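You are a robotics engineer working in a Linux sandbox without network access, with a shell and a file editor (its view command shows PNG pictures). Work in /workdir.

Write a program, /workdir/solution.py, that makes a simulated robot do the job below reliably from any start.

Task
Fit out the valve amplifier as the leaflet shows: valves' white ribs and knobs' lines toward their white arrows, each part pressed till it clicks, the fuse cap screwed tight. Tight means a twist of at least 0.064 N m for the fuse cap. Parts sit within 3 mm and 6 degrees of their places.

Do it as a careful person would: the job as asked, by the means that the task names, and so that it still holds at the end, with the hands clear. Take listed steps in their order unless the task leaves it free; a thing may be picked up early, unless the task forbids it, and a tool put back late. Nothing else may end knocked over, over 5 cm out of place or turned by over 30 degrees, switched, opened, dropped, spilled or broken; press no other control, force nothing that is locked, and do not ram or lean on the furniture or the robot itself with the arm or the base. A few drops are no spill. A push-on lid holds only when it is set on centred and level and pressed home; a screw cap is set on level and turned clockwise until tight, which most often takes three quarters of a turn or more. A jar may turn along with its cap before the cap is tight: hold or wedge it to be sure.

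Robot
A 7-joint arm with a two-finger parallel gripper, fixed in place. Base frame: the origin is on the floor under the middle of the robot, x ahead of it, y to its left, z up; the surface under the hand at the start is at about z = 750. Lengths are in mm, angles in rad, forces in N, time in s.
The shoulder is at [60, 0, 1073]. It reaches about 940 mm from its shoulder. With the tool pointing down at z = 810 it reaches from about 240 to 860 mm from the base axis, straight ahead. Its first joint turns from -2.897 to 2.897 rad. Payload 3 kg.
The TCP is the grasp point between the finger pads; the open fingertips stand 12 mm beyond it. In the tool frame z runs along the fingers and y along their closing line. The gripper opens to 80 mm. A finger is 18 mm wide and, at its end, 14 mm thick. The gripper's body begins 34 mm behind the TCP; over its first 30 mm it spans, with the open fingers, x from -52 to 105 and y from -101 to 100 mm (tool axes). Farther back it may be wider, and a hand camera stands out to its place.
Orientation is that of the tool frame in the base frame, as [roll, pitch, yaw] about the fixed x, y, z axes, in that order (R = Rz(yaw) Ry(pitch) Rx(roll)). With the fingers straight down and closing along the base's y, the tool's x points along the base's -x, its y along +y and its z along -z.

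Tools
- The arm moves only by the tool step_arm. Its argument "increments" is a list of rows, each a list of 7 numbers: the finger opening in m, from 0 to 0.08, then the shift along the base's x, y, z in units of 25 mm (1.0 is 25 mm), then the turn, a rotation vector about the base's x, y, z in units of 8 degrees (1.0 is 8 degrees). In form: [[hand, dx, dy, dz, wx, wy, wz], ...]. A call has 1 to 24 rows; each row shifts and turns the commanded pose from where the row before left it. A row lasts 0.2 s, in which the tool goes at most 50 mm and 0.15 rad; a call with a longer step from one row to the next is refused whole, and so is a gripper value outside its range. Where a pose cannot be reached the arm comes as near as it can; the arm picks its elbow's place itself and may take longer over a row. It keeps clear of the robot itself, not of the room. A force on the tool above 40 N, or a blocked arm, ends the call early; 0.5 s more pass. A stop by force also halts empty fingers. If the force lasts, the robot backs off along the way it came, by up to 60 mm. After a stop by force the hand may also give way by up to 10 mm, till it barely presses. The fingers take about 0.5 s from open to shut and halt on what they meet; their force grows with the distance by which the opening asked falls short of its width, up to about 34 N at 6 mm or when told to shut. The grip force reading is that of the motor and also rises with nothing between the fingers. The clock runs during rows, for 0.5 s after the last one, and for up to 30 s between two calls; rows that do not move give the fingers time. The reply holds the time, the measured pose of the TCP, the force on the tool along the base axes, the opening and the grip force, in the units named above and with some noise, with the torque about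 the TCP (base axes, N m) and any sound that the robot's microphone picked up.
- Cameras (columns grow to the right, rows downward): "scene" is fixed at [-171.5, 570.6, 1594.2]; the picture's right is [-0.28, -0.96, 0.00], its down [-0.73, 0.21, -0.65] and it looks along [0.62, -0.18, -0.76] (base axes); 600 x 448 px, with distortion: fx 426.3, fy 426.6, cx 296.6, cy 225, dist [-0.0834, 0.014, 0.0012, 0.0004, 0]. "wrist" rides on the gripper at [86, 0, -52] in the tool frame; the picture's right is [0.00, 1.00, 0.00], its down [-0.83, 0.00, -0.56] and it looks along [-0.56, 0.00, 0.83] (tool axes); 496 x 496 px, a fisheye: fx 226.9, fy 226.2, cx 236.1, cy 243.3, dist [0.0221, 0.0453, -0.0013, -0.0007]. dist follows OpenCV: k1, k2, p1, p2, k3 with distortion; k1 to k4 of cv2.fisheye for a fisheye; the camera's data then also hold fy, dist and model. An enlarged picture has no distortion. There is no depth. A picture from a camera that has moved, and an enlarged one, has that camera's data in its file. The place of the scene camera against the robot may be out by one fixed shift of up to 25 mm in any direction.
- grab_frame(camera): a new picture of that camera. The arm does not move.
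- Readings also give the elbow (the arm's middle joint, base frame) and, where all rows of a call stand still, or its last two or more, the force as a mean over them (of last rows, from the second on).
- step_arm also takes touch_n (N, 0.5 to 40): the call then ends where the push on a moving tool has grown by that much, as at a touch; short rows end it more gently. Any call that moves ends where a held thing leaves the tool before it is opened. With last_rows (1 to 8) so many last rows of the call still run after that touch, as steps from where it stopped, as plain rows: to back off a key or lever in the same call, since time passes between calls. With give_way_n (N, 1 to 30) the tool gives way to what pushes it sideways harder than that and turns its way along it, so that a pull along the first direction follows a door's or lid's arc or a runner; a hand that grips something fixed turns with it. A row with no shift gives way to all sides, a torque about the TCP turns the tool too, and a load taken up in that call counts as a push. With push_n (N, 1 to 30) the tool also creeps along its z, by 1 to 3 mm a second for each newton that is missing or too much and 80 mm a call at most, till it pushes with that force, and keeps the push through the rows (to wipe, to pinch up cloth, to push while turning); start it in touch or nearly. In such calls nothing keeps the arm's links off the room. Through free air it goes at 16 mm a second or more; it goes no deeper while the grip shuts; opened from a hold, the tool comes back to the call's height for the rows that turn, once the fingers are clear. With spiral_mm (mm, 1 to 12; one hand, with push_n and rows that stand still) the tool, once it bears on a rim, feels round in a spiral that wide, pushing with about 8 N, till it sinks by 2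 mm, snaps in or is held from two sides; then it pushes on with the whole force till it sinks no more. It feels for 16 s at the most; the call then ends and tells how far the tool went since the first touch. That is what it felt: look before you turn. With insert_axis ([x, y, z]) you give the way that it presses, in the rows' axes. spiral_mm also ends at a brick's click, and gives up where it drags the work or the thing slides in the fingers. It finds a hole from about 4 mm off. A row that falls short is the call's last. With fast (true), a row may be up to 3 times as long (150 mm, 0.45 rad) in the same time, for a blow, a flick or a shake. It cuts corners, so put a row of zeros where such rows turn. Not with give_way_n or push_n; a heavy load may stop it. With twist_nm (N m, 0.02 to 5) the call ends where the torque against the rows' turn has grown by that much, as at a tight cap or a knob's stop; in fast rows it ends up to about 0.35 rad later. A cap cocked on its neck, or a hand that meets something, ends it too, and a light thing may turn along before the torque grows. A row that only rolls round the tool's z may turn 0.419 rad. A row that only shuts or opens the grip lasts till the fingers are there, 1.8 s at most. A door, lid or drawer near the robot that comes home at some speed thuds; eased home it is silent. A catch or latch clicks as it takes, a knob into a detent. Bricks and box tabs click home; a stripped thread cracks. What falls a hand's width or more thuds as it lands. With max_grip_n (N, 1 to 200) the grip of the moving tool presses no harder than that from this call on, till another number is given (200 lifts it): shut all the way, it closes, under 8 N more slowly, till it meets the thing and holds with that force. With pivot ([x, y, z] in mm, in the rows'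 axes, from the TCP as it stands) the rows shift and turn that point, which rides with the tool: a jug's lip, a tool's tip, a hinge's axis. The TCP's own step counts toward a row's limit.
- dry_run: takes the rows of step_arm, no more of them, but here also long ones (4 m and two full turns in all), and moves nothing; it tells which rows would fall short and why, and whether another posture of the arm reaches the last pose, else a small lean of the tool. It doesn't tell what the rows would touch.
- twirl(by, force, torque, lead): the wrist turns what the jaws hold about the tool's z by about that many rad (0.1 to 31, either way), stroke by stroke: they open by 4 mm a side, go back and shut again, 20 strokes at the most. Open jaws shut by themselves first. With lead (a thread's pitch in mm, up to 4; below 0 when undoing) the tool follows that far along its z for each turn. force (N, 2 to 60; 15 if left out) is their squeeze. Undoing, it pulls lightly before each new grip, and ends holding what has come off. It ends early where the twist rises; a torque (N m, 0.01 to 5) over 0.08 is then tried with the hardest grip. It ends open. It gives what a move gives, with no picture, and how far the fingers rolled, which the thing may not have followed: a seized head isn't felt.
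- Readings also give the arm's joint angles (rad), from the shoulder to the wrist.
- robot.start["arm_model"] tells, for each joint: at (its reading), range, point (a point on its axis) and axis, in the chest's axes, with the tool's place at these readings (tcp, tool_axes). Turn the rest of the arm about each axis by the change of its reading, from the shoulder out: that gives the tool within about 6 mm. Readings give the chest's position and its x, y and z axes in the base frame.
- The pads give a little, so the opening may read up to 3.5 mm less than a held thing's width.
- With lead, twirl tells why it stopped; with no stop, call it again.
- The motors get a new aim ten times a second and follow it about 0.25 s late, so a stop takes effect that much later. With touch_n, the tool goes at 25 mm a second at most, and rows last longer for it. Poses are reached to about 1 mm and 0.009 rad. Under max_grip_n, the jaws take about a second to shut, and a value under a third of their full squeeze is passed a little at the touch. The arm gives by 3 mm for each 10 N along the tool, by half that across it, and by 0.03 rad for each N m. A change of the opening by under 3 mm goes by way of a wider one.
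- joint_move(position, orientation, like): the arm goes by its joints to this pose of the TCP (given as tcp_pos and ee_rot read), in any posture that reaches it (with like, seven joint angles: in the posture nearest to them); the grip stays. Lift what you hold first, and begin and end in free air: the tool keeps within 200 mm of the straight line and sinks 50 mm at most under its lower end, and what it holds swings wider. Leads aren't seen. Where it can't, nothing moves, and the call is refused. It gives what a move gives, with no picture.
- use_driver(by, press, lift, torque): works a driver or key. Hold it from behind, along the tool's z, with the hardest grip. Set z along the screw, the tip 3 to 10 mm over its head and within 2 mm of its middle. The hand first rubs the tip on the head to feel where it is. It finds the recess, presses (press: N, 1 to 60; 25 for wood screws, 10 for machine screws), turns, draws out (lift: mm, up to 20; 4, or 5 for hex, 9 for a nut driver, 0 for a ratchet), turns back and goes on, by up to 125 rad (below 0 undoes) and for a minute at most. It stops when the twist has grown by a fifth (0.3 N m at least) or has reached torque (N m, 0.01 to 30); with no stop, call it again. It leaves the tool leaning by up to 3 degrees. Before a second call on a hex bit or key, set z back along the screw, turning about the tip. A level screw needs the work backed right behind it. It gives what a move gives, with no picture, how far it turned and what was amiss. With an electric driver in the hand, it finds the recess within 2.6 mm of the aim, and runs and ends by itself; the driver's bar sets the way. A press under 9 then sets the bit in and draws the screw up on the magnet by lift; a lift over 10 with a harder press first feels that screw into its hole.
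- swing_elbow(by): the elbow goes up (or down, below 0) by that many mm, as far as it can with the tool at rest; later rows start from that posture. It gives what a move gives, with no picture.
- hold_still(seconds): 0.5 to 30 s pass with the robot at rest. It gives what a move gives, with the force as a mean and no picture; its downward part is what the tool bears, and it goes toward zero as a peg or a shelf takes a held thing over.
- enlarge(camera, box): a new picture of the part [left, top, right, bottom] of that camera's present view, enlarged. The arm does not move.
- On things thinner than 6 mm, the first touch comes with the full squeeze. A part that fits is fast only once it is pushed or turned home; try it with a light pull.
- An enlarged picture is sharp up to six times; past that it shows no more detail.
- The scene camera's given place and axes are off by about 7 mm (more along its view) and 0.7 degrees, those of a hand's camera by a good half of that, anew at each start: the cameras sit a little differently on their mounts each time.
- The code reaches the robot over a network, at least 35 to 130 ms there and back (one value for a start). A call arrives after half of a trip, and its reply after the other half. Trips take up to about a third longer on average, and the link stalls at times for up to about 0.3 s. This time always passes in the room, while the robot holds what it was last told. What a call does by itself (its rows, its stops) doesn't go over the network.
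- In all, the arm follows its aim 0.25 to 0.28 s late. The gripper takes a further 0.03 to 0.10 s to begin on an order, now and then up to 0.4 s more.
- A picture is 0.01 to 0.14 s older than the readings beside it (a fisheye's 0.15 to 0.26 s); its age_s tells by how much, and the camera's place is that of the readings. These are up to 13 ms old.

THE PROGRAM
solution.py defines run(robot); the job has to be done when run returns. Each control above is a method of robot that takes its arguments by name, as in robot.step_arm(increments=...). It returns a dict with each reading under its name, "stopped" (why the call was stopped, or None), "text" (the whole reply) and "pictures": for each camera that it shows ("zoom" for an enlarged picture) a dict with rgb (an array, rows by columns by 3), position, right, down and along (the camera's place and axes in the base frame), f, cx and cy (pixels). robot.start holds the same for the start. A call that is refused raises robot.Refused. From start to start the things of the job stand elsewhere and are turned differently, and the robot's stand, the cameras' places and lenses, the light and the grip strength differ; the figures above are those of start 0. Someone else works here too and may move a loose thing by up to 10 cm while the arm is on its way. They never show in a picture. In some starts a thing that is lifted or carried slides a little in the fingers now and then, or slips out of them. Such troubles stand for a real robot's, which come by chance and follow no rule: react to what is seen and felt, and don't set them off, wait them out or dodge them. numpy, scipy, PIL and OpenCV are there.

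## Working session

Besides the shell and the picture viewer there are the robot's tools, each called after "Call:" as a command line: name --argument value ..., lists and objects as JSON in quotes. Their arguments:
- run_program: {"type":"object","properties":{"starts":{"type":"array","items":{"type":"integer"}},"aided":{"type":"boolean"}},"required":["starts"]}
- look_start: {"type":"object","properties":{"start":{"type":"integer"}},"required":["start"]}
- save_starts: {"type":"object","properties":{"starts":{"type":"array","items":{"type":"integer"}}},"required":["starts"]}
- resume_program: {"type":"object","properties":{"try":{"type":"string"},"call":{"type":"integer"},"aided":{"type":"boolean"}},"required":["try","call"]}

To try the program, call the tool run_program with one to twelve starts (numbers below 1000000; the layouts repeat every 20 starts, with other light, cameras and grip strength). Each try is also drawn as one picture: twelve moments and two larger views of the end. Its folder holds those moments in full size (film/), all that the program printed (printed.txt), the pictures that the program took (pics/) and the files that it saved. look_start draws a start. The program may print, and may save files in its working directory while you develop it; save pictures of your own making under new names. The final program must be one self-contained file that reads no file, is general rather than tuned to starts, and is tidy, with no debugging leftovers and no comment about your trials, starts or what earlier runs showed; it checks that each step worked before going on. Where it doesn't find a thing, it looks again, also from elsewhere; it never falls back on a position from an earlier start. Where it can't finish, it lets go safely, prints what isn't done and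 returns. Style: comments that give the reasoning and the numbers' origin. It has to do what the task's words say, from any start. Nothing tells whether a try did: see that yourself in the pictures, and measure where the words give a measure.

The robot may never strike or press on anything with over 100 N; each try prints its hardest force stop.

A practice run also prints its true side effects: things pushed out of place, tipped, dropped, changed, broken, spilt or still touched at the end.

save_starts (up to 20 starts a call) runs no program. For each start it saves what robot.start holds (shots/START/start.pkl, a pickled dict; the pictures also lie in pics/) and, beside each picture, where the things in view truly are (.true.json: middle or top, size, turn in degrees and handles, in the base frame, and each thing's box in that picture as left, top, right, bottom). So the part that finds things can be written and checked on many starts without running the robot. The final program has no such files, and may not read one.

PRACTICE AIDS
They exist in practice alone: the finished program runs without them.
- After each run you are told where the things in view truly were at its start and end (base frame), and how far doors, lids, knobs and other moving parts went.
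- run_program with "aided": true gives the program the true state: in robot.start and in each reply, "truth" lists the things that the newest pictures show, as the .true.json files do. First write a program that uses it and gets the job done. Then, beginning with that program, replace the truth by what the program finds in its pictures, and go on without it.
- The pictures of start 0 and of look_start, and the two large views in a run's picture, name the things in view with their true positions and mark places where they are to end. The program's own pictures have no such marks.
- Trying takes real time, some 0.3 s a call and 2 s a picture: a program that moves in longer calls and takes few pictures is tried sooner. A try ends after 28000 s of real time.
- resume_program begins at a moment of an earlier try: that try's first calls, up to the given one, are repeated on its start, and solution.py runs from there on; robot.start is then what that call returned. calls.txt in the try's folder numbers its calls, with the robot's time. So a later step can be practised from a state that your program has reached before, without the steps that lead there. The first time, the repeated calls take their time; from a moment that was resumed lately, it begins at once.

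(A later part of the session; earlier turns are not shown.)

Call:
run_program --starts '[400,401,403,405,406,408,411,412,417,419]' --aided true

```text
start 400: the program ran to its end; ended at 293 s after 214 calls; force stops 0; side effects: amp small1 broken; picture: runs/034_start400/film.png
truly, at the start (base frame, mm): amplifier chassis middle [601.0, 415.0, 805.0], turned -45.0 degrees; fuse middle [313.0, 465.0, 772.0], turned -44.0 degrees; rectifier valve middle [793.0, 176.0, 807.0], turned -6.0 degrees; output valve middle [738.0, 209.0, 801.0], turned -51.0 degrees; output valve middle [847.0, 142.0, 801.0], turned 4.0 degrees; preamp valve middle [759.0, 121.0, 790.0], turned -61.0 degrees; preamp valve middle [726.0, 66.0, 790.0], turned -16.0 degrees; valve shield middle [705.0, 155.0, 809.0], turned -31.0 degrees; capacitor middle [671.0, 100.0, 798.0], turned -31.0 degrees; valve shield middle [814.0, 88.0, 809.0], turned -31.0 degrees; capacitor middle [781.0, 33.0, 798.0], turned -31.0 degrees; pointer knob middle [256.0, 588.0, 766.0], turned -14.0 degrees; pointer knob middle [288.0, 558.0, 766.0], turned -69.0 degrees; pointer knob middle [320.0, 527.0, 766.0], turned -34.0 degrees; pointer knob middle [352.0, 497.0, 766.0], turned -89.0 degrees; lamp jewel middle [230.0, 544.0, 766.0], turned -44.0 degrees
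truly, at the end (base frame, mm): amplifier chassis middle [601.0, 415.0, 805.0], turned -45.0 degrees; fuse middle [313.0, 465.0, 772.0], turned -44.0 degrees; rectifier valve middle [547.0, 482.0, 834.0], turned 37.0 degrees; output valve middle [555.0, 293.0, 764.0], turned -136.0 degrees; output valve middle [598.0, 412.0, 851.0], turned -46.0 degrees; preamp valve middle [688.0, 321.0, 841.0], turned -46.0 degrees; preamp valve middle [9490.0, 1471.0, -60000.0], turned 48.0 degrees; valve shield middle [643.0, 367.0, 843.0], turned -31.0 degrees; capacitor middle [664.0, 429.0, 833.0], turned -52.0 degrees; valve shield middle [688.0, 322.0, 843.0], turned -71.0 degrees; capacitor middle [780.0, 34.0, 798.0], turned -33.0 degrees; pointer knob middle [256.0, 588.0, 766.0], turned -14.0 degrees; pointer knob middle [288.0, 558.0, 766.0], turned -69.0 degrees; pointer knob middle [320.0, 527.0, 766.0], turned -34.0 degrees; pointer knob middle [352.0, 497.0, 766.0], turned -89.0 degrees; lamp jewel middle [230.0, 544.0, 766.0], turned -44.0 degrees

start 401: the program ran to its end; ended at 250 s after 166 calls; force stops 0; side effects: none; picture: runs/034_start401/film.png
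truly, at the start (base frame, mm): amplifier chassis middle [612.0, 398.0, 805.0], turned -46.0 degrees; fuse middle [336.0, 420.0, 772.0], turned -45.0 degrees; rectifier valve middle [814.0, 168.0, 807.0], turned -1.0 degrees; output valve middle [756.0, 196.0, 801.0], turned -46.0 degrees; output valve middle [871.0, 139.0, 801.0], turned 9.0 degrees; preamp valve middle [785.0, 111.0, 790.0], turned -56.0 degrees; preamp valve middle [757.0, 53.0, 790.0], turned -11.0 degrees; valve shield middle [728.0, 140.0, 809.0], turned -26.0 degrees; capacitor middle [700.0, 82.0, 798.0], turned -26.0 degrees; valve shield middle [843.0, 83.0, 809.0], turned -26.0 degrees; capacitor middle [814.0, 25.0, 798.0], turned -26.0 degrees; pointer knob middle [282.0, 544.0, 766.0], turned -15.0 degrees; pointer knob middle [313.0, 513.0, 766.0], turned -70.0 degrees; pointer knob middle [344.0, 482.0, 766.0], turned -35.0 degrees; pointer knob middle [375.0, 451.0, 766.0], turned -90.0 degrees; lamp jewel middle [254.0, 501.0, 766.0], turned -45.0 degrees
truly, at the end (base frame, mm): amplifier chassis middle [612.0, 398.0, 805.0], turned -46.0 degrees; fuse middle [336.0, 420.0, 772.0], turned -45.0 degrees; rectifier valve middle [757.0, 156.0, 788.0], turned -82.0 degrees; output valve middle [756.0, 196.0, 801.0], turned -46.0 degrees; output valve middle [871.0, 139.0, 801.0], turned 9.0 degrees; preamp valve middle [785.0, 111.0, 790.0], turned -56.0 degrees; preamp valve middle [757.0, 53.0, 790.0], turned -11.0 degrees; valve shield middle [698.0, 303.0, 843.0], turned 3.0 degrees; capacitor middle [627.0, 460.0, 833.0], turned -66.0 degrees; valve shield middle [653.0, 349.0, 843.0], turned -26.0 degrees; capacitor middle [814.0, 29.0, 798.0], turned -26.0 degrees;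 pointer knob middle [282.0, 544.0, 766.0], turned -15.0 degrees; pointer knob middle [313.0, 513.0, 766.0], turned -70.0 degrees; pointer knob middle [344.0, 482.0, 766.0], turned -35.0 degrees; pointer knob middle [375.0, 451.0, 766.0], turned -90.0 degrees; lamp jewel middle [254.0, 501.0, 766.0], turned -45.0 degrees

start 403: the program ran to its end; ended at 351 s after 243 calls; force stops 0; side effects: none; picture: runs/034_start403/film.png
truly, at the start (base frame, mm): amplifier chassis middle [578.0, 385.0, 805.0], turned -47.0 degrees; fuse middle [299.0, 479.0, 772.0], turned -39.0 degrees; rectifier valve middle [800.0, 146.0, 807.0], turned -29.0 degrees; output valve middle [761.0, 197.0, 801.0], turned -74.0 degrees; output valve middle [837.0, 94.0, 801.0], turned -19.0 degrees; preamp valve middle [747.0, 108.0, 790.0], turned -84.0 degrees; preamp valve middle [696.0, 69.0, 790.0], turned -39.0 degrees; valve shield middle [710.0, 159.0, 809.0], turned -54.0 degrees; capacitor middle [658.0, 121.0, 798.0], turned -54.0 degrees; valve shield middle [786.0, 56.0, 809.0], turned -54.0 degrees; capacitor middle [734.0, 18.0, 798.0], turned -54.0 degrees; pointer knob middle [232.0, 597.0, 766.0], turned -9.0 degrees; pointer knob middle [267.0, 569.0, 766.0], turned -64.0 degrees; pointer knob middle [301.0, 542.0, 766.0], turned -29.0 degrees; pointer knob middle [335.0, 514.0, 766.0], turned -84.0 degrees; lamp jewel middle [210.0, 551.0, 766.0], turned -39.0 degrees
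truly, at the end (base frame, mm): amplifier chassis middle [578.0, 385.0, 805.0], turned -47.0 degrees; rectifier valve middle [488.0, 476.0, 857.0], turned -48.0 degrees; output valve middle [721.0, 232.0, 776.0], turned -79.0 degrees; output valve middle [796.0, 118.0, 785.0], turned 64.0 degrees; preamp valve middle [662.0, 288.0, 841.0], turned -46.0 degrees; preamp valve middle [678.0, 151.0, 785.0], turned 7.0 degrees; valve shield middle [663.0, 289.0, 843.0], turned -83.0 degrees; capacitor middle [658.0, 214.0, 767.0], turned -54.0 degrees; valve shield middle [619.0, 336.0, 843.0], turned -53.0 degrees; capacitor middle [595.0, 447.0, 832.0], turned -52.0 degrees; pointer knob middle [232.0, 597.0, 766.0], turned -9.0 degrees; pointer knob middle [267.0, 569.0, 766.0], turned -64.0 degrees; pointer knob middle [301.0, 542.0, 766.0], turned -29.0 degrees; pointer knob middle [335.0, 514.0, 766.0], turned -84.0 degrees; lamp jewel middle [210.0, 551.0, 766.0], turned -39.0 degrees; fuse cap middle [254.0, 515.0, 767.0], turned -39.0 degrees

start 405: the program ran to its end; ended at 288 s after 212 calls; force stops 0; side effects: amp rect broken; amp small1 broken; picture: runs/034_start405/film.png
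truly, at the start (base frame, mm): amplifier chassis middle [565.0, 376.0, 805.0], turned -40.0 degrees; rectifier valve middle [772.0, 175.0, 807.0], turned -21.0 degrees; output valve middle [728.0, 221.0, 801.0], turned -66.0 degrees; output valve middle [816.0, 128.0, 801.0], turned -11.0 degrees; preamp valve middle [725.0, 131.0, 790.0], turned -76.0 degrees; preamp valve middle [679.0, 87.0, 790.0], turned -31.0 degrees; valve shield middle [682.0, 178.0, 809.0], turned -46.0 degrees; capacitor middle [636.0, 133.0, 798.0], turned -46.0 degrees; valve shield middle [770.0, 85.0, 809.0], turned -46.0 degrees; capacitor middle [724.0, 41.0, 798.0], turned -46.0 degrees; pointer knob middle [255.0, 575.0, 766.0], turned -16.0 degrees; pointer knob middle [286.0, 543.0, 766.0], turned -71.0 degrees; pointer knob middle [316.0, 511.0, 766.0], turned -36.0 degrees; pointer knob middle [347.0, 480.0, 766.0], turned -91.0 degrees; lamp jewel middle [227.0, 532.0, 766.0], turned -46.0 degrees; fuse cap middle [266.0, 491.0, 767.0], turned -46.0 degrees
truly, at the end (base frame, mm): amplifier chassis middle [565.0, 376.0, 805.0], turned -40.0 degrees; fuse middle [307.0, 449.0, 772.0], turned -46.0 degrees; rectifier valve middle [6614.0, 4336.0, -59997.0], turned 54.0 degrees; output valve middle [728.0, 221.0, 801.0], turned -66.0 degrees; output valve middle [562.0, 373.0, 851.0], turned -40.0 degrees; preamp valve middle [660.0, 290.0, 841.0], turned -40.0 degrees; preamp valve middle [9490.0, 1502.0, -60002.0], turned -47.0 degrees; valve shield middle [612.0, 332.0, 843.0], turned -46.0 degrees; capacitor middle [626.0, 396.0, 833.0], turned -47.0 degrees; valve shield middle [771.0, 89.0, 809.0], turned -45.0 degrees; capacitor middle [575.0, 440.0, 833.0],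 turned -87.0 degrees; pointer knob middle [255.0, 575.0, 766.0], turned -16.0 degrees; pointer knob middle [286.0, 543.0, 766.0], turned -71.0 degrees; pointer knob middle [316.0, 511.0, 766.0], turned -36.0 degrees; pointer knob middle [347.0, 480.0, 766.0], turned -91.0 degrees; lamp jewel middle [227.0, 532.0, 766.0], turned -46.0 degrees

start 406: the program ran to its end; ended at 298 s after 214 calls; force stops 0; side effects: amp can0 on the floor; picture: runs/034_start406/film.png
truly, at the start (base frame, mm): amplifier chassis middle [561.0, 346.0, 805.0], turned -43.0 degrees; fuse middle [304.0, 432.0, 772.0], turned -45.0 degrees; rectifier valve middle [791.0, 166.0, 807.0], turned -22.0 degrees; output valve middle [747.0, 213.0, 801.0], turned -67.0 degrees; output valve middle [834.0, 119.0, 801.0], turned -12.0 degrees; preamp valve middle [744.0, 123.0, 790.0], turned -77.0 degrees; preamp valve middle [697.0, 79.0, 790.0], turned -32.0 degrees; valve shield middle [701.0, 170.0, 809.0], turned -47.0 degrees; capacitor middle [654.0, 126.0, 798.0], turned -47.0 degrees; valve shield middle [788.0, 76.0, 809.0], turned -47.0 degrees; capacitor middle [741.0, 33.0, 798.0], turned -47.0 degrees; pointer knob middle [249.0, 556.0, 766.0], turned -15.0 degrees; pointer knob middle [281.0, 525.0, 766.0], turned -70.0 degrees; pointer knob middle [312.0, 494.0, 766.0], turned -35.0 degrees; pointer knob middle [343.0, 464.0, 766.0], turned -90.0 degrees; lamp jewel middle [222.0, 513.0, 766.0], turned -45.0 degrees
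truly, at the end (base frame, mm): amplifier chassis middle [561.0, 346.0, 805.0], turned -43.0 degrees; rectifier valve middle [447.0, 404.0, 827.0], turned -128.0 degrees; output valve middle [747.0, 213.0, 801.0], turned -67.0 degrees; output valve middle [848.0, 259.0, 765.0], turned -92.0 degrees; preamp valve middle [739.0, 119.0, 784.0], turned 54.0 degrees; valve shield middle [652.0, 255.0, 843.0], turned -99.0 degrees; capacitor middle [866.0, -70.0, 17.0], turned -73.0 degrees; valve shield middle [605.0, 299.0, 843.0], turned -46.0 degrees; capacitor middle [573.0, 408.0, 832.0], turned -87.0 degrees; pointer knob middle [249.0, 556.0, 766.0], turned -15.0 degrees; pointer knob middle [281.0, 525.0, 766.0], turned -70.0 degrees; pointer knob middle [312.0, 494.0, 766.0], turned -35.0 degrees; pointer knob middle [343.0, 464.0, 766.0], turned -90.0 degrees; lamp jewel middle [222.0, 513.0, 766.0], turned -45.0 degrees; fuse cap middle [262.0, 473.0, 767.0], turned -45.0 degrees; valve stand middle [744.0, 123.0, 760.0], turned -47.0 degrees

start 408: the program ran to its end; ended at 296 s after 218 calls; force stops 0; side effects: none; picture: runs/034_start408/film.png
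truly, at the start (base frame, mm): amplifier chassis middle [563.0, 384.0, 805.0], turned -44.0 degrees; fuse middle [293.0, 477.0, 772.0], turned -35.0 degrees; rectifier valve middle [794.0, 175.0, 807.0], turned -32.0 degrees; output valve middle [759.0, 229.0, 801.0], turned -77.0 degrees; output valve middle [828.0, 121.0, 801.0], turned -22.0 degrees; preamp valve middle [739.0, 141.0, 790.0], turned -87.0 degrees; preamp valve middle [686.0, 106.0, 790.0], turned -42.0 degrees; valve shield middle [706.0, 195.0, 809.0], turned -57.0 degrees; capacitor middle [652.0, 160.0, 798.0], turned -57.0 degrees; valve shield middle [774.0, 87.0, 809.0], turned -57.0 degrees; capacitor middle [721.0, 53.0, 798.0], turned -57.0 degrees; pointer knob middle [219.0, 590.0, 766.0], turned -5.0 degrees; pointer knob middle [255.0, 565.0, 766.0], turned -60.0 degrees; pointer knob middle [291.0, 539.0, 766.0], turned -25.0 degrees; pointer knob middle [327.0, 514.0, 766.0], turned -80.0 degrees; lamp jewel middle [199.0, 543.0, 766.0], turned -35.0 degrees
truly, at the end (base frame, mm): amplifier chassis middle [563.0, 384.0, 805.0], turned -44.0 degrees; fuse middle [293.0, 477.0, 772.0], turned -35.0 degrees; rectifier valve middle [646.0, 325.0, 856.0], turned -125.0 degrees; output valve middle [759.0, 230.0, 801.0], turned -77.0 degrees; output valve middle [513.0, 425.0, 851.0], turned -43.0 degrees; preamp valve middle [651.0, 291.0, 841.0], turned -44.0 degrees; preamp valve middle [702.0, 72.0, 785.0], turned 35.0 degrees; valve shield middle [699.0, 208.0, 809.0], turned -58.0 degrees; capacitor middle [625.0, 399.0, 833.0], turned -57.0 degrees; valve shield middle [606.0, 336.0, 843.0], turned -57.0 degrees; capacitor middle [576.0, 446.0, 833.0], turned -97.0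 degrees; pointer knob middle [219.0, 590.0, 766.0], turned -5.0 degrees; pointer knob middle [255.0, 565.0, 766.0], turned -60.0 degrees; pointer knob middle [291.0, 539.0, 766.0], turned -25.0 degrees; pointer knob middle [327.0, 514.0, 766.0], turned -80.0 degrees; lamp jewel middle [199.0, 543.0, 766.0], turned -35.0 degrees

start 411: the program ran to its end; ended at 289 s after 207 calls; force stops 0; side effects: none; picture: runs/034_start411/film.png
truly, at the start (base frame, mm): amplifier chassis middle [575.0, 386.0, 805.0], turned -49.0 degrees; fuse middle [317.0, 429.0, 772.0], turned -46.0 degrees; rectifier valve middle [787.0, 170.0, 807.0], turned -18.0 degrees; output valve middle [740.0, 213.0, 801.0], turned -63.0 degrees; output valve middle [834.0, 126.0, 801.0], turned -8.0 degrees; preamp valve middle [743.0, 123.0, 790.0], turned -73.0 degrees; preamp valve middle [700.0, 76.0, 790.0], turned -28.0 degrees; valve shield middle [697.0, 167.0, 809.0], turned -43.0 degrees; capacitor middle [654.0, 120.0, 798.0], turned -43.0 degrees; valve shield middle [791.0, 80.0, 809.0], turned -43.0 degrees; capacitor middle [748.0, 33.0, 798.0], turned -43.0 degrees; pointer knob middle [266.0, 554.0, 766.0], turned -16.0 degrees; pointer knob middle [297.0, 522.0, 766.0], turned -71.0 degrees; pointer knob middle [327.0, 491.0, 766.0], turned -36.0 degrees; pointer knob middle [358.0, 459.0, 766.0], turned -91.0 degrees; lamp jewel middle [238.0, 511.0, 766.0], turned -46.0 degrees
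truly, at the end (base frame, mm): amplifier chassis middle [575.0, 386.0, 805.0], turned -49.0 degrees; rectifier valve middle [876.0, 251.0, 768.0], turned 38.0 degrees; output valve middle [740.0, 213.0, 801.0], turned -63.0 degrees; output valve middle [866.0, 98.0, 779.0], turned 82.0 degrees; preamp valve middle [586.0, 315.0, 818.0], turned -130.0 degrees; valve shield middle [614.0, 335.0, 843.0], turned -43.0 degrees; capacitor middle [653.0, 120.0, 798.0], turned -43.0 degrees; valve shield middle [656.0, 287.0, 843.0], turned -4.0 degrees; capacitor middle [593.0, 447.0, 832.0], turned -82.0 degrees; pointer knob middle [266.0, 554.0, 766.0], turned -16.0 degrees; pointer knob middle [297.0, 522.0, 766.0], turned -71.0 degrees; pointer knob middle [327.0, 491.0, 766.0], turned -36.0 degrees; pointer knob middle [358.0, 459.0, 766.0], turned -91.0 degrees; lamp jewel middle [238.0, 511.0, 766.0], turned -46.0 degrees; fuse cap middle [277.0, 470.0, 767.0], turned -46.0 degrees; valve stand middle [744.0, 123.0, 760.0], turned -43.0 degrees

start 412: the program ran to its end; ended at 397 s after 285 calls; force stops 0; side effects: none; picture: runs/034_start412/film.png
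truly, at the start (base frame, mm): amplifier chassis middle [551.0, 364.0, 805.0], turned -40.0 degrees; fuse middle [334.0, 440.0, 772.0], turned -45.0 degrees; rectifier valve middle [780.0, 178.0, 807.0], turned -15.0 degrees; output valve middle [730.0, 219.0, 801.0], turned -60.0 degrees; output valve middle [829.0, 137.0, 801.0], turned -5.0 degrees; preamp valve middle [738.0, 129.0, 790.0], turned -70.0 degrees; preamp valve middle [698.0, 79.0, 790.0], turned -25.0 degrees; valve shield middle [690.0, 170.0, 809.0], turned -40.0 degrees; capacitor middle [649.0, 121.0, 798.0], turned -40.0 degrees; valve shield middle [788.0, 88.0, 809.0], turned -40.0 degrees; capacitor middle [747.0, 39.0, 798.0], turned -40.0 degrees; pointer knob middle [280.0, 564.0, 766.0], turned -15.0 degrees; pointer knob middle [311.0, 533.0, 766.0], turned -70.0 degrees; pointer knob middle [342.0, 502.0, 766.0], turned -35.0 degrees; pointer knob middle [373.0, 471.0, 766.0], turned -90.0 degrees; lamp jewel middle [252.0, 521.0, 766.0], turned -45.0 degrees
truly, at the end (base frame, mm): amplifier chassis middle [551.0, 364.0, 805.0], turned -40.0 degrees; fuse middle [334.0, 440.0, 772.0], turned -45.0 degrees; rectifier valve middle [753.0, 195.0, 794.0], turned -2.0 degrees; output valve middle [707.0, 246.0, 798.0], turned -66.0 degrees; output valve middle [499.0, 401.0, 851.0], turned -39.0 degrees; preamp valve middle [723.0, 168.0, 785.0], turned 25.0 degrees; valve shield middle [688.0, 170.0, 809.0], turned -41.0 degrees; capacitor middle [612.0, 383.0, 833.0], turned -39.0 degrees; valve shield middle [597.0, 319.0, 843.0], turned -40.0 degrees; capacitor middle [560.0, 427.0, 833.0], turned -79.0 degrees; pointer knob middle [280.0, 564.0, 766.0], turned -15.0 degrees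; pointer knob middle [311.0, 533.0, 766.0], turned -70.0 degrees; pointer knob middle [342.0, 502.0, 766.0], turned -35.0 degrees; pointer knob middle [373.0, 471.0, 766.0], turned -90.0 degrees; lamp jewel middle [252.0, 521.0, 766.0], turned -45.0 degrees; fuse cap middle [293.0, 481.0, 767.0], turned -45.0 degrees

start 417: the program ran to its end; ended at 333 s after 243 calls; force stops 0; side effects: none; picture: runs/034_start417/film.png
truly, at the start (base frame, mm): amplifier chassis middle [606.0, 395.0, 805.0], turned -48.0 degrees; fuse middle [312.0, 433.0, 772.0], turned -49.0 degrees; rectifier valve middle [817.0, 172.0, 807.0], turned -17.0 degrees; output valve middle [769.0, 214.0, 801.0], turned -62.0 degrees; output valve middle [865.0, 129.0, 801.0], turned -7.0 degrees; preamp valve middle [774.0, 124.0, 790.0], turned -72.0 degrees; preamp valve middle [732.0, 76.0, 790.0], turned -27.0 degrees; valve shield middle [727.0, 167.0, 809.0], turned -42.0 degrees; capacitor middle [684.0, 119.0, 798.0], turned -42.0 degrees; valve shield middle [822.0, 82.0, 809.0], turned -42.0 degrees; capacitor middle [780.0, 34.0, 798.0], turned -42.0 degrees; pointer knob middle [266.0, 560.0, 766.0], turned -19.0 degrees; pointer knob middle [295.0, 527.0, 766.0], turned -74.0 degrees; pointer knob middle [324.0, 494.0, 766.0], turned -39.0 degrees; pointer knob middle [353.0, 461.0, 766.0], turned -94.0 degrees; lamp jewel middle [235.0, 519.0, 766.0], turned -49.0 degrees
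truly, at the end (base frame, mm): amplifier chassis middle [606.0, 395.0, 805.0], turned -48.0 degrees; rectifier valve middle [687.0, 199.0, 768.0], turned -53.0 degrees; output valve middle [534.0, 413.0, 818.0], turned 38.0 degrees; output valve middle [602.0, 392.0, 851.0], turned -48.0 degrees; preamp valve middle [729.0, 258.0, 764.0], turned -73.0 degrees; valve shield middle [645.0, 345.0, 843.0], turned -42.0 degrees; capacitor middle [582.0, 174.0, 767.0], turned -46.0 degrees; valve shield middle [688.0, 297.0, 843.0], turned -73.0 degrees; capacitor middle [624.0, 457.0, 833.0], turned -81.0 degrees; pointer knob middle [266.0, 560.0, 766.0], turned -19.0 degrees; pointer knob middle [295.0, 527.0, 766.0], turned -74.0 degrees; pointer knob middle [324.0, 494.0, 766.0], turned -39.0 degrees; pointer knob middle [353.0, 461.0, 766.0], turned -94.0 degrees; lamp jewel middle [235.0, 519.0, 766.0], turned -49.0 degrees; fuse cap middle [273.0, 476.0, 767.0], turned -49.0 degrees; valve stand middle [775.0, 124.0, 760.0], turned -42.0 degrees

start 419: the program ran to its end; ended at 319 s after 230 calls; force stops 0; side effects: amp can0 on the floor; picture: runs/034_start419/film.png
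truly, at the start (base frame, mm): amplifier chassis middle [558.0, 365.0, 805.0], turned -46.0 degrees; fuse middle [313.0, 461.0, 772.0], turned -39.0 degrees; rectifier valve middle [813.0, 197.0, 807.0], turned -11.0 degrees; output valve middle [760.0, 234.0, 801.0], turned -56.0 degrees; output valve middle [865.0, 159.0, 801.0], turned -1.0 degrees; preamp valve middle [775.0, 145.0, 790.0], turned -66.0 degrees; preamp valve middle [737.0, 93.0, 790.0], turned -21.0 degrees; valve shield middle [723.0, 183.0, 809.0], turned -36.0 degrees; capacitor middle [686.0, 131.0, 798.0], turned -36.0 degrees; valve shield middle [827.0, 108.0, 809.0], turned -36.0 degrees; capacitor middle [790.0, 56.0, 798.0], turned -36.0 degrees; pointer knob middle [247.0, 579.0, 766.0], turned -9.0 degrees; pointer knob middle [281.0, 551.0, 766.0], turned -64.0 degrees; pointer knob middle [315.0, 523.0, 766.0], turned -29.0 degrees; pointer knob middle [349.0, 496.0, 766.0], turned -84.0 degrees; lamp jewel middle [224.0, 533.0, 766.0], turned -39.0 degrees
truly, at the end (base frame, mm): amplifier chassis middle [558.0, 365.0, 805.0], turned -46.0 degrees; fuse middle [313.0, 461.0, 772.0], turned -39.0 degrees; rectifier valve middle [747.0, 301.0, 768.0], turned 159.0 degrees; output valve middle [511.0, 408.0, 851.0], turned -46.0 degrees; output valve middle [713.0, 526.0, 765.0], turned -62.0 degrees; preamp valve middle [631.0, 191.0, 765.0], turned 131.0 degrees; valve shield middle [644.0, 270.0, 843.0], turned -61.0 degrees; valve shield middle [600.0, 316.0, 843.0], turned -36.0 degrees; capacitor middle [621.0, 378.0, 833.0], turned -35.0 degrees; pointer knob middle [247.0, 579.0, 766.0], turned -9.0 degrees; pointer knob middle [281.0, 551.0, 766.0], turned -64.0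 degrees; pointer knob middle [315.0, 523.0, 766.0], turned -29.0 degrees; pointer knob middle [349.0, 496.0, 766.0], turned -84.0 degrees; lamp jewel middle [224.0, 533.0, 766.0], turned -39.0 degrees; fuse cap middle [268.0, 497.0, 767.0], turned -39.0 degrees; valve stand middle [775.0, 145.0, 760.0], turned -36.0 degrees
```

```bash
cd /workdir; ls; wc -l src/*.py; cat build.sh; ls runs | tail -20
```

```text
__pycache__
ba1.py
base.py
build.sh
c1.py
c2.py
c3.py
c4.py
c5.py
col.py
d1.py
d2.py
dev.py
ds.py
e1.py
final_v1.py
final_v2.py
h1.py
idx.pkl
idx2.pkl
idx3.pkl
idx4.pkl
j1.py
j2.py
j3.py
j4.py
j5.py
j6.py
j7.py
k1.py
k2.py
k3.py
l1.py
lib.py
m1.py
meas1.py
meas2.py
meas3.py
meas4.py
mont.py
n1.py
pics
r1.py
r2.pkl
r2.py
r3.py
runs
s1.py
s2.py
s3.py
sh.sh
shots
solution.py
src
src_bak1
src_bak2
start0
sub.py
t1.py
t2.py
t3.py
t4.py
t5.py
t6.py
v1.py
white.pkl
xbase.py
y1.py
y2.py
y3.py
y4.py
y5.py
y6.py
  116 src/a_head.py
  133 src/b_view.py
  125 src/c_arm.py
  141 src/d_chassis.py
   71 src/e_leaflet.py
  125 src/f_kinds.py
  129 src/g_plan.py
  243 src/h_sight.py
  211 src/i_bench.py
  286 src/j_job.py
   31 src/z_dev.py
   90 src/zz_aided.py
   45 src/zz_drop.py
   67 src/zz_fault.py
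   23 src/zz_stock.py
   27 src/zz_survey.py
   47 src/zz_watch.py
 1910 total
#!/bin/bash
# build.sh [tail]: without a tail, the final program
cd /workdir; cat src/[a-y]_*.py > solution.py
if [ -n "$1" ]; then cat src/z_dev.py src/zz_$1.py >> solution.py; fi
python3 -m py_compile solution.py && wc -l solution.py
032_start310
032_start311
032_start325
032_start329
032_start343
033_start301
033_start310
033_start311
033_start329
033_start343
034_start400
034_start401
034_start403
034_start405
034_start406
034_start408
034_start411
034_start412
034_start417
034_start419
```

```bash
cd /workdir; cat src/a_head.py src/b_view.py src/c_arm.py
```

```text
"""Fits out the valve amplifier in the leaflet's order.

Lengths are in mm, angles in degrees and forces in N unless a name says otherwise.
"""
from collections import Counter
from dataclasses import dataclass, field, replace
from itertools import product

import cv2
import numpy as np
from scipy import ndimage
from scipy.optimize import least_squares
from scipy.spatial.transform import Rotation
from scipy.stats import theilslopes

UP = np.array([0.0, 0.0, 1.0])


class Trouble(Exception):
    """A step did not work; the message says what was seen or felt."""


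# ---------------------------------------------------------------- geometry

def unit(vector):
    return vector / np.maximum(np.linalg.norm(vector, axis=-1, keepdims=True), 1e-9)


def wrap(angle):
    return (angle + 180.0) % 360.0 - 180.0


def toward(angle):
    """Level unit vector(s) at that angle from the x axis."""
    a = np.radians(angle)
    return np.stack([np.cos(a), np.sin(a), np.zeros_like(a)], -1)


def bearing(vector):
    return np.degrees(np.arctan2(vector[1], vector[0]))


def spin(angle):
    """Rotation matrix about the upright."""
    return np.column_stack([toward(angle), toward(angle + 90.0), UP])


def grid(xs, ys, z=0.0):
    """Points of a level grid, rows along y and columns along x."""
    x, y = np.meshgrid(xs, ys)
    return np.stack([x, y, np.full(x.shape, float(z))], -1)


@dataclass
class Frame:
    """The place of a thing that stands on the table: origin and turn about the upright."""
    origin: np.ndarray
    yaw: float

    def world(self, local):
        return np.asarray(local, float) @ spin(self.yaw).T + self.origin

    def local(self, points):
        return (np.asarray(points, float) - self.origin) @ spin(self.yaw)


# A tool pose is [x, y, z, heading, tilt, roll]. With tilt and roll zero the fingers point
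# down and the hand camera looks along the heading. Tilt leans the hand about its closing
# line, top toward the camera's side; roll leans it the other way.
FINGERS_DOWN = np.diag([-1.0, 1.0, -1.0])
# The last joint leaves headings from about 119 degrees right of the arm's own direction to
# 200 left of it; some 15 are kept spare because the arm picks its elbow's place itself.
HEADING_RANGE = (-105.0, 185.0)


def pose_at(point, heading, tilt=0.0, roll=0.0):
    """A pose whose heading is counted on the turn that the last joint really makes."""
    middle = bearing(point) + np.mean(HEADING_RANGE)
    return np.array([*point, middle + wrap(heading - middle), tilt, roll], float)


def axes(pose):
    """The tool's axes as columns."""
    angles = np.asarray(pose)[..., 3:] * [1, -1, 1]
    return Rotation.from_euler("ZYX", angles, degrees=True).as_matrix() @ FINGERS_DOWN


def pose_from(point, tool_axes):
    heading, pitch, roll = Rotation.from_matrix(tool_axes @ FINGERS_DOWN).as_euler("ZYX", degrees=True)
    return pose_at(point, heading, -pitch, roll)


def shifted(pose, by):
    return pose + np.r_[by, 0.0, 0.0, 0.0]


def between(start, end, step, turn):
    """Poses after start up to end, at most step mm and turn degrees apart."""
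    change = end - start
    count = max(np.linalg.norm(change[:3]) / step,
                (abs(change[3]) + np.hypot(change[4], change[5])) / turn)
    shares = np.linspace(0, 1, int(np.ceil(count - 1e-9)) + 1)[1:]
    return [start + share * change for share in shares]


# From the arm model: the wrist's middle lies 207 behind the TCP and 88 toward the shoulder,
# and at most 719 from the shoulder. 705 keeps the elbow from locking straight.
SHOULDER = np.array([60.0, 0.0, 1073.0])


def in_reach(pose):
    along = axes(pose)[:, 2]
    flange = pose[:3] - 207 * along - SHOULDER
    wrist = flange - 88 * unit(flange - (flange @ along) * along)
    turned = pose[3] - bearing(pose)
    return 250 < np.linalg.norm(wrist) < 705 and HEADING_RANGE[0] <= turned <= HEADING_RANGE[1]


# ---------------------------------------------------------------- the hand's shape

def hand_boxes(opening):
    """Boxes that enclose the hand, as (low corner, high corner) in tool axes.

    The spans are the robot's data; the split into boxes was measured in scene pictures.
    """
    boxes = [((-21, -102, -115), (21, 102, -34)),    # body
             ((-52, -18, -88), (-21, 18, -42)),      # plug on its back
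             ((21, -17, -100), (108, 17, -46)),      # camera and bracket
             ((-50, -50, -300), (50, 50, -108))]     # wrist
    half = opening / 2
    for inner, outer, back, front in ((0, 15, -6, 12), (0, 21, -16, -6), (3, 27, -34, -16)):
        boxes.append(((-10, half + inner, back), (10, half + outer, front)))
        boxes.append(((-10, -half - outer, back), (10, -half - inner, front)))
    return np.array(boxes, float)


def corners(box):
    return np.array(list(product(*np.transpose(box))))


# ---------------------------------------------------------------- pictures

def measured_pose(reading):
    turn = Rotation.from_euler("xyz", reading["ee_rot"]).as_matrix()
    return pose_from(np.array(reading["tcp_pos"], float), turn)


def read_at(image, pixels):
    """Interpolated values of an image at an array of (column, row)."""
    flat = np.clip(pixels, -5, 2000).astype(np.float32).reshape(-1, 2)
    # remap takes at most 32767 columns, so the pixels go in as rows of 1024.
    rows = np.pad(flat, ((0, -len(flat) % 1024), (0, 0))).reshape(-1, 1024, 2)
    values = cv2.remap(image, rows, None, cv2.INTER_LINEAR, borderMode=cv2.BORDER_REPLICATE)
    return values.reshape(-1, *image.shape[2:])[:len(flat)].reshape(pixels.shape[:-1] + image.shape[2:])


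def doubled(x, y):
    """Directions with their angle doubled, so that opposite ones are the same."""
    return np.stack([x * x - y * y, 2 * x * y], -1)


def edge_map(rgb, blur):
    """The doubled direction across the edge at each pixel, times a strength from 0 to 1.

    A step of a quarter in brightness gives about half the strength, whatever the light.
    """
    image = cv2.GaussianBlur(np.log(rgb + 10), (0, 0), blur)
    x, y = (cv2.Sobel(image, -1, *order, scale=blur / 8) for order in ((1, 0), (0, 1)))
    size = np.sqrt((x * x + y * y).sum(-1, keepdims=True))
    return doubled(x, y).sum(-2) / ((size + 1e-4) * (size + 0.12))


class View:
    """A picture and the geometry to project points of the room into it."""

    def __init__(self, picture, reading=None, mount=np.zeros(6)):
        self.picture = picture
        self.rgb = np.asarray(picture["rgb"], np.float32)
        self.pose = None if reading is None else measured_pose(reading)
        self.opening = None if reading is None else reading["opening"]
        self.edge_maps = {}
        self.remount(mount)

    def remount(self, mount):
        """Apply how the camera really sits: a shift and a rotation vector in its own axes."""
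        given = np.array([self.picture[k] for k in ("right", "down", "along")], float)
        self.centre = np.asarray(self.picture["position"], float) + mount[:3] @ given
        self.axes = Rotation.from_rotvec(mount[3:]).as_matrix() @ given

    def project(self, points):
        picture = self.picture
        x, y, z = np.moveaxis((np.asarray(points, float) - self.centre) @ self.axes.T, -1, 0)
        if picture.get("model") == "fisheye":
            radius = np.maximum(np.hypot(x, y), 1e-9)
            theta = np.arctan2(radius, z)
            bent = theta * np.polyval([*picture["dist"][::-1], 1.0], np.minimum(theta, 1.4) ** 2)
            x, y = x * bent / radius, y * bent / radius
        else:
            x, y = x / np.maximum(z, 1e-3), y / np.maximum(z, 1e-3)
            if picture.get("dist") is not None:
                k1, k2, p1, p2, k3 = picture["dist"]
                r2 = np.minimum(x * x + y * y, 1.5)
                gain = np.polyval([k3, k2, k1, 1.0], r2)
                x, y = (x * gain + 2 * p1 * x * y + p2 * (r2 + 2 * x * x),
                        y * gain + 2 * p2 * x * y + p1 * (r2 + 2 * y * y))
        return np.stack([picture["cx"] + picture["f"] * x,
                         picture["cy"] + (picture.get("fy") or picture["f"]) * y], -1)

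    def sample(self, points, image=None):
        """What the picture (or a map of its size) holds at these points."""
        return read_at(self.rgb if image is None else image, self.project(points))

    def scale(self, point):
        """The size of a pixel at this point."""
        side = np.cross(point - self.centre, self.axes[1])
        return 1.0 / np.linalg.norm(self.project(point + unit(side)) - self.project(point))

    def edges(self, blur):
        """The edge map for a blur in pixels, taken in steps of a half octave so that maps get reused."""
        blur = 2 ** (round(2 * np.log2(max(blur, 1.0))) / 2)
        if blur not in self.edge_maps:
            self.edge_maps[blur] = edge_map(self.rgb, blur)
        return self.edge_maps[blur]

    def shows(self, points):
        """Which points lie in the picture and not behind the hand."""
        points = np.asarray(points, float)
        pixels = self.project(points)
        height, width = self.rgb.shape[:2]
        seen = ((pixels > 2) & (pixels < [width - 3, height - 3])).all(-1)
        if self.picture.get("model") == "fisheye":   # its picture ends in a circle
            seen &= np.linalg.norm(pixels - [self.picture["cx"], self.picture["cy"]], axis=-1) < 0.53 * width
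        if self.pose is not None:
            tool = axes(self.pose)
            eye = (self.centre - self.pose[:3]) @ tool
            rays = (points - self.centre) @ tool + 1e-9
            for low, high in np.delete(hand_boxes(self.opening), [1, 2, 3], 0):
                near, far = (low - eye) / rays, (high - eye) / rays
                enter, leave = np.minimum(near, far).max(-1), np.maximum(near, far).min(-1)
                seen &= (enter > leave) | (enter > 1) | (leave < 0)
        return seen


def blueness(rgb):
    return np.log((rgb[..., 2] + 8) / (rgb[..., 0] + 8))


def lightness(rgb):
    return np.log(rgb.mean(-1) + 8)


# ---------------------------------------------------------------- the arm

class Arm:
    """Moves the tool by absolute poses and takes pictures with the hand camera."""

    # The arm gives 0.3 mm/N along the tool by its data; with the pads it measures about 0.5.
    GIVE = 0.5

    def __init__(self, robot):
        self.robot = robot
        self.reading = robot.start
        self.aim = self.pose            # the commanded pose, which rows are counted from
        self.jaws = min(robot.start["opening"], 80.0)
        self.mount = np.zeros(6)        # how the hand camera really sits, see View.remount
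        self.sounds = ""

    @property
    def pose(self):
        return measured_pose(self.reading)

    @property
    def force(self):
        return np.array(self.reading.get("mean force", self.reading["contact_force"]), float)

    @property
    def opening(self):
        return self.reading["opening"]

    @property
    def clicked(self):
        """A part snaps as it clicks home, and pops if it comes out again."""
        return self.sounds.rfind("snap") > self.sounds.rfind("pop")

    def follow(self, poses, rest=0, **guards):
        """One row for each pose, then rest rows at rest. Returns why it stopped, or None."""
        poses = list(poses)
        poses += [poses[-1] if poses else self.aim] * rest
        for first in range(0, len(poses), 24):
            start, rows = self.aim, []
            for pose in poses[first:first + 24]:
                turn = Rotation.from_matrix(axes(pose) @ axes(self.aim).T).as_rotvec(degrees=True)
                rows.append([self.jaws / 1000, *((pose - self.aim)[:3] / 25).tolist(), *(turn / 8).tolist()])
                self.aim = pose.copy()
            self.reading = self.robot.step_arm(increments=rows, **guards)
            self.sounds += " ".join(line for line in self.reading["text"].splitlines() if "heard" in line)
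            why = self.reading["stopped"] or ("out of reach" if "out of reach" in self.reading["text"] else None)
            if why and "row's line" in why and np.allclose(start[3:], self.aim[3:]):
                # After a touch the commanded pose lies on the line, as far along as the tool got.
                along = unit((self.aim - start)[:3])
                self.aim = shifted(self.aim, along * ((self.pose - self.aim)[:3] @ along))
            elif why:
                self.aim = self.pose
            elif "push_n" in guards:
                self.aim = shifted(self.pose, -self.GIVE * self.force[2] * UP)
            if why:
                return why
        return None

    def move(self, *goals, step=45.0, turn=8.4, rest=0, **guards):
        """Straight from goal to goal; the last row of each leg is halved to round it off less."""
        poses, last = [], self.aim
        for goal in goals:
            leg = between(last, goal, step, turn)
            if len(leg) > 1 and step > 20:
                leg.insert(-1, (leg[-2] + 2 * leg[-1]) / 3)
            poses, last = poses + leg, goal
        return self.follow(poses, rest, **guards)

    def settle(self):
        """Wait while the arm creeps on after a long move: a picture is 0.2 s older than its given place."""
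        for _ in range(4):
            before = self.pose
            self.follow([], rest=1)
            change = np.abs(self.pose - before)
            if change[:3].max() < 0.35 and change[3:].max() < 0.12:    # three times the readings' noise
                break

    def unstick(self):
        """Let the next move make up for most of what the last one fell short by."""
        self.aim = shifted(self.aim, 0.7 * (self.pose - self.aim)[:3])

    def trim(self, goal, point=np.zeros(3), within=0.6):
        """Bring a point (tool axes) over its place in the goal pose; joint friction leaves 1-2 mm."""
        for _ in range(3):
            error = self.pose[:3] + axes(self.pose) @ point - goal[:3] - axes(goal) @ point
            if np.linalg.norm(error[:2]) < within:
                break
            self.aim = shifted(goal, 0.7 * error)   # a full correction tends to overshoot
            self.move(goal, rest=1)

    def grip(self, opening, force=None):
        self.jaws = float(np.clip(opening, 0, 80))
        self.follow([], rest=2, **({"max_grip_n": force} if force else {}))

    def picture(self, camera="wrist"):
        picture = self.robot.grab_frame(camera=camera)["pictures"][camera]
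        return View(picture, self.reading, self.mount) if camera == "wrist" else View(picture)

    def zoom(self, points):
        """An enlarged picture from the hand camera that takes in these points."""
        start = self.robot.start
        lens = View(start["pictures"]["wrist"], start, self.mount)
        # Carry the points back to the start pose, for which the camera's data are at hand.
        in_tool = (np.reshape(points, (-1, 3)) - self.pose[:3]) @ axes(self.pose)
        pixels = lens.project(in_tool @ axes(lens.pose).T + lens.pose[:3])
        size = lens.rgb.shape[0] - 1
        half = np.clip(np.ptp(pixels, axis=0).max() / 2, size / 12, size * 0.3)   # sharp up to 6 times
        middle = np.clip((pixels.min(0) + pixels.max(0)) / 2, half, size - half)
        box = [int(v) for v in np.r_[middle - half, middle + half]]
        return View(self.robot.enlarge(camera="wrist", box=box)["pictures"]["zoom"], self.reading, self.mount)


CAMERA = np.array([86.0, 0.0, -52.0])   # the hand camera in tool axes


def looking_at(point, distance, heading, tilt=0.0, slant=34.0):
    """The pose whose camera sees the point from that distance, slant degrees off the tool's z.

    34 degrees is the middle of the picture.
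    """
    pose = pose_at(point, heading, tilt)
    ray = np.array([-np.sin(np.radians(slant)), 0.0, np.cos(np.radians(slant))])
    return pose_at(point - axes(pose) @ (CAMERA + distance * ray), heading, tilt)
```

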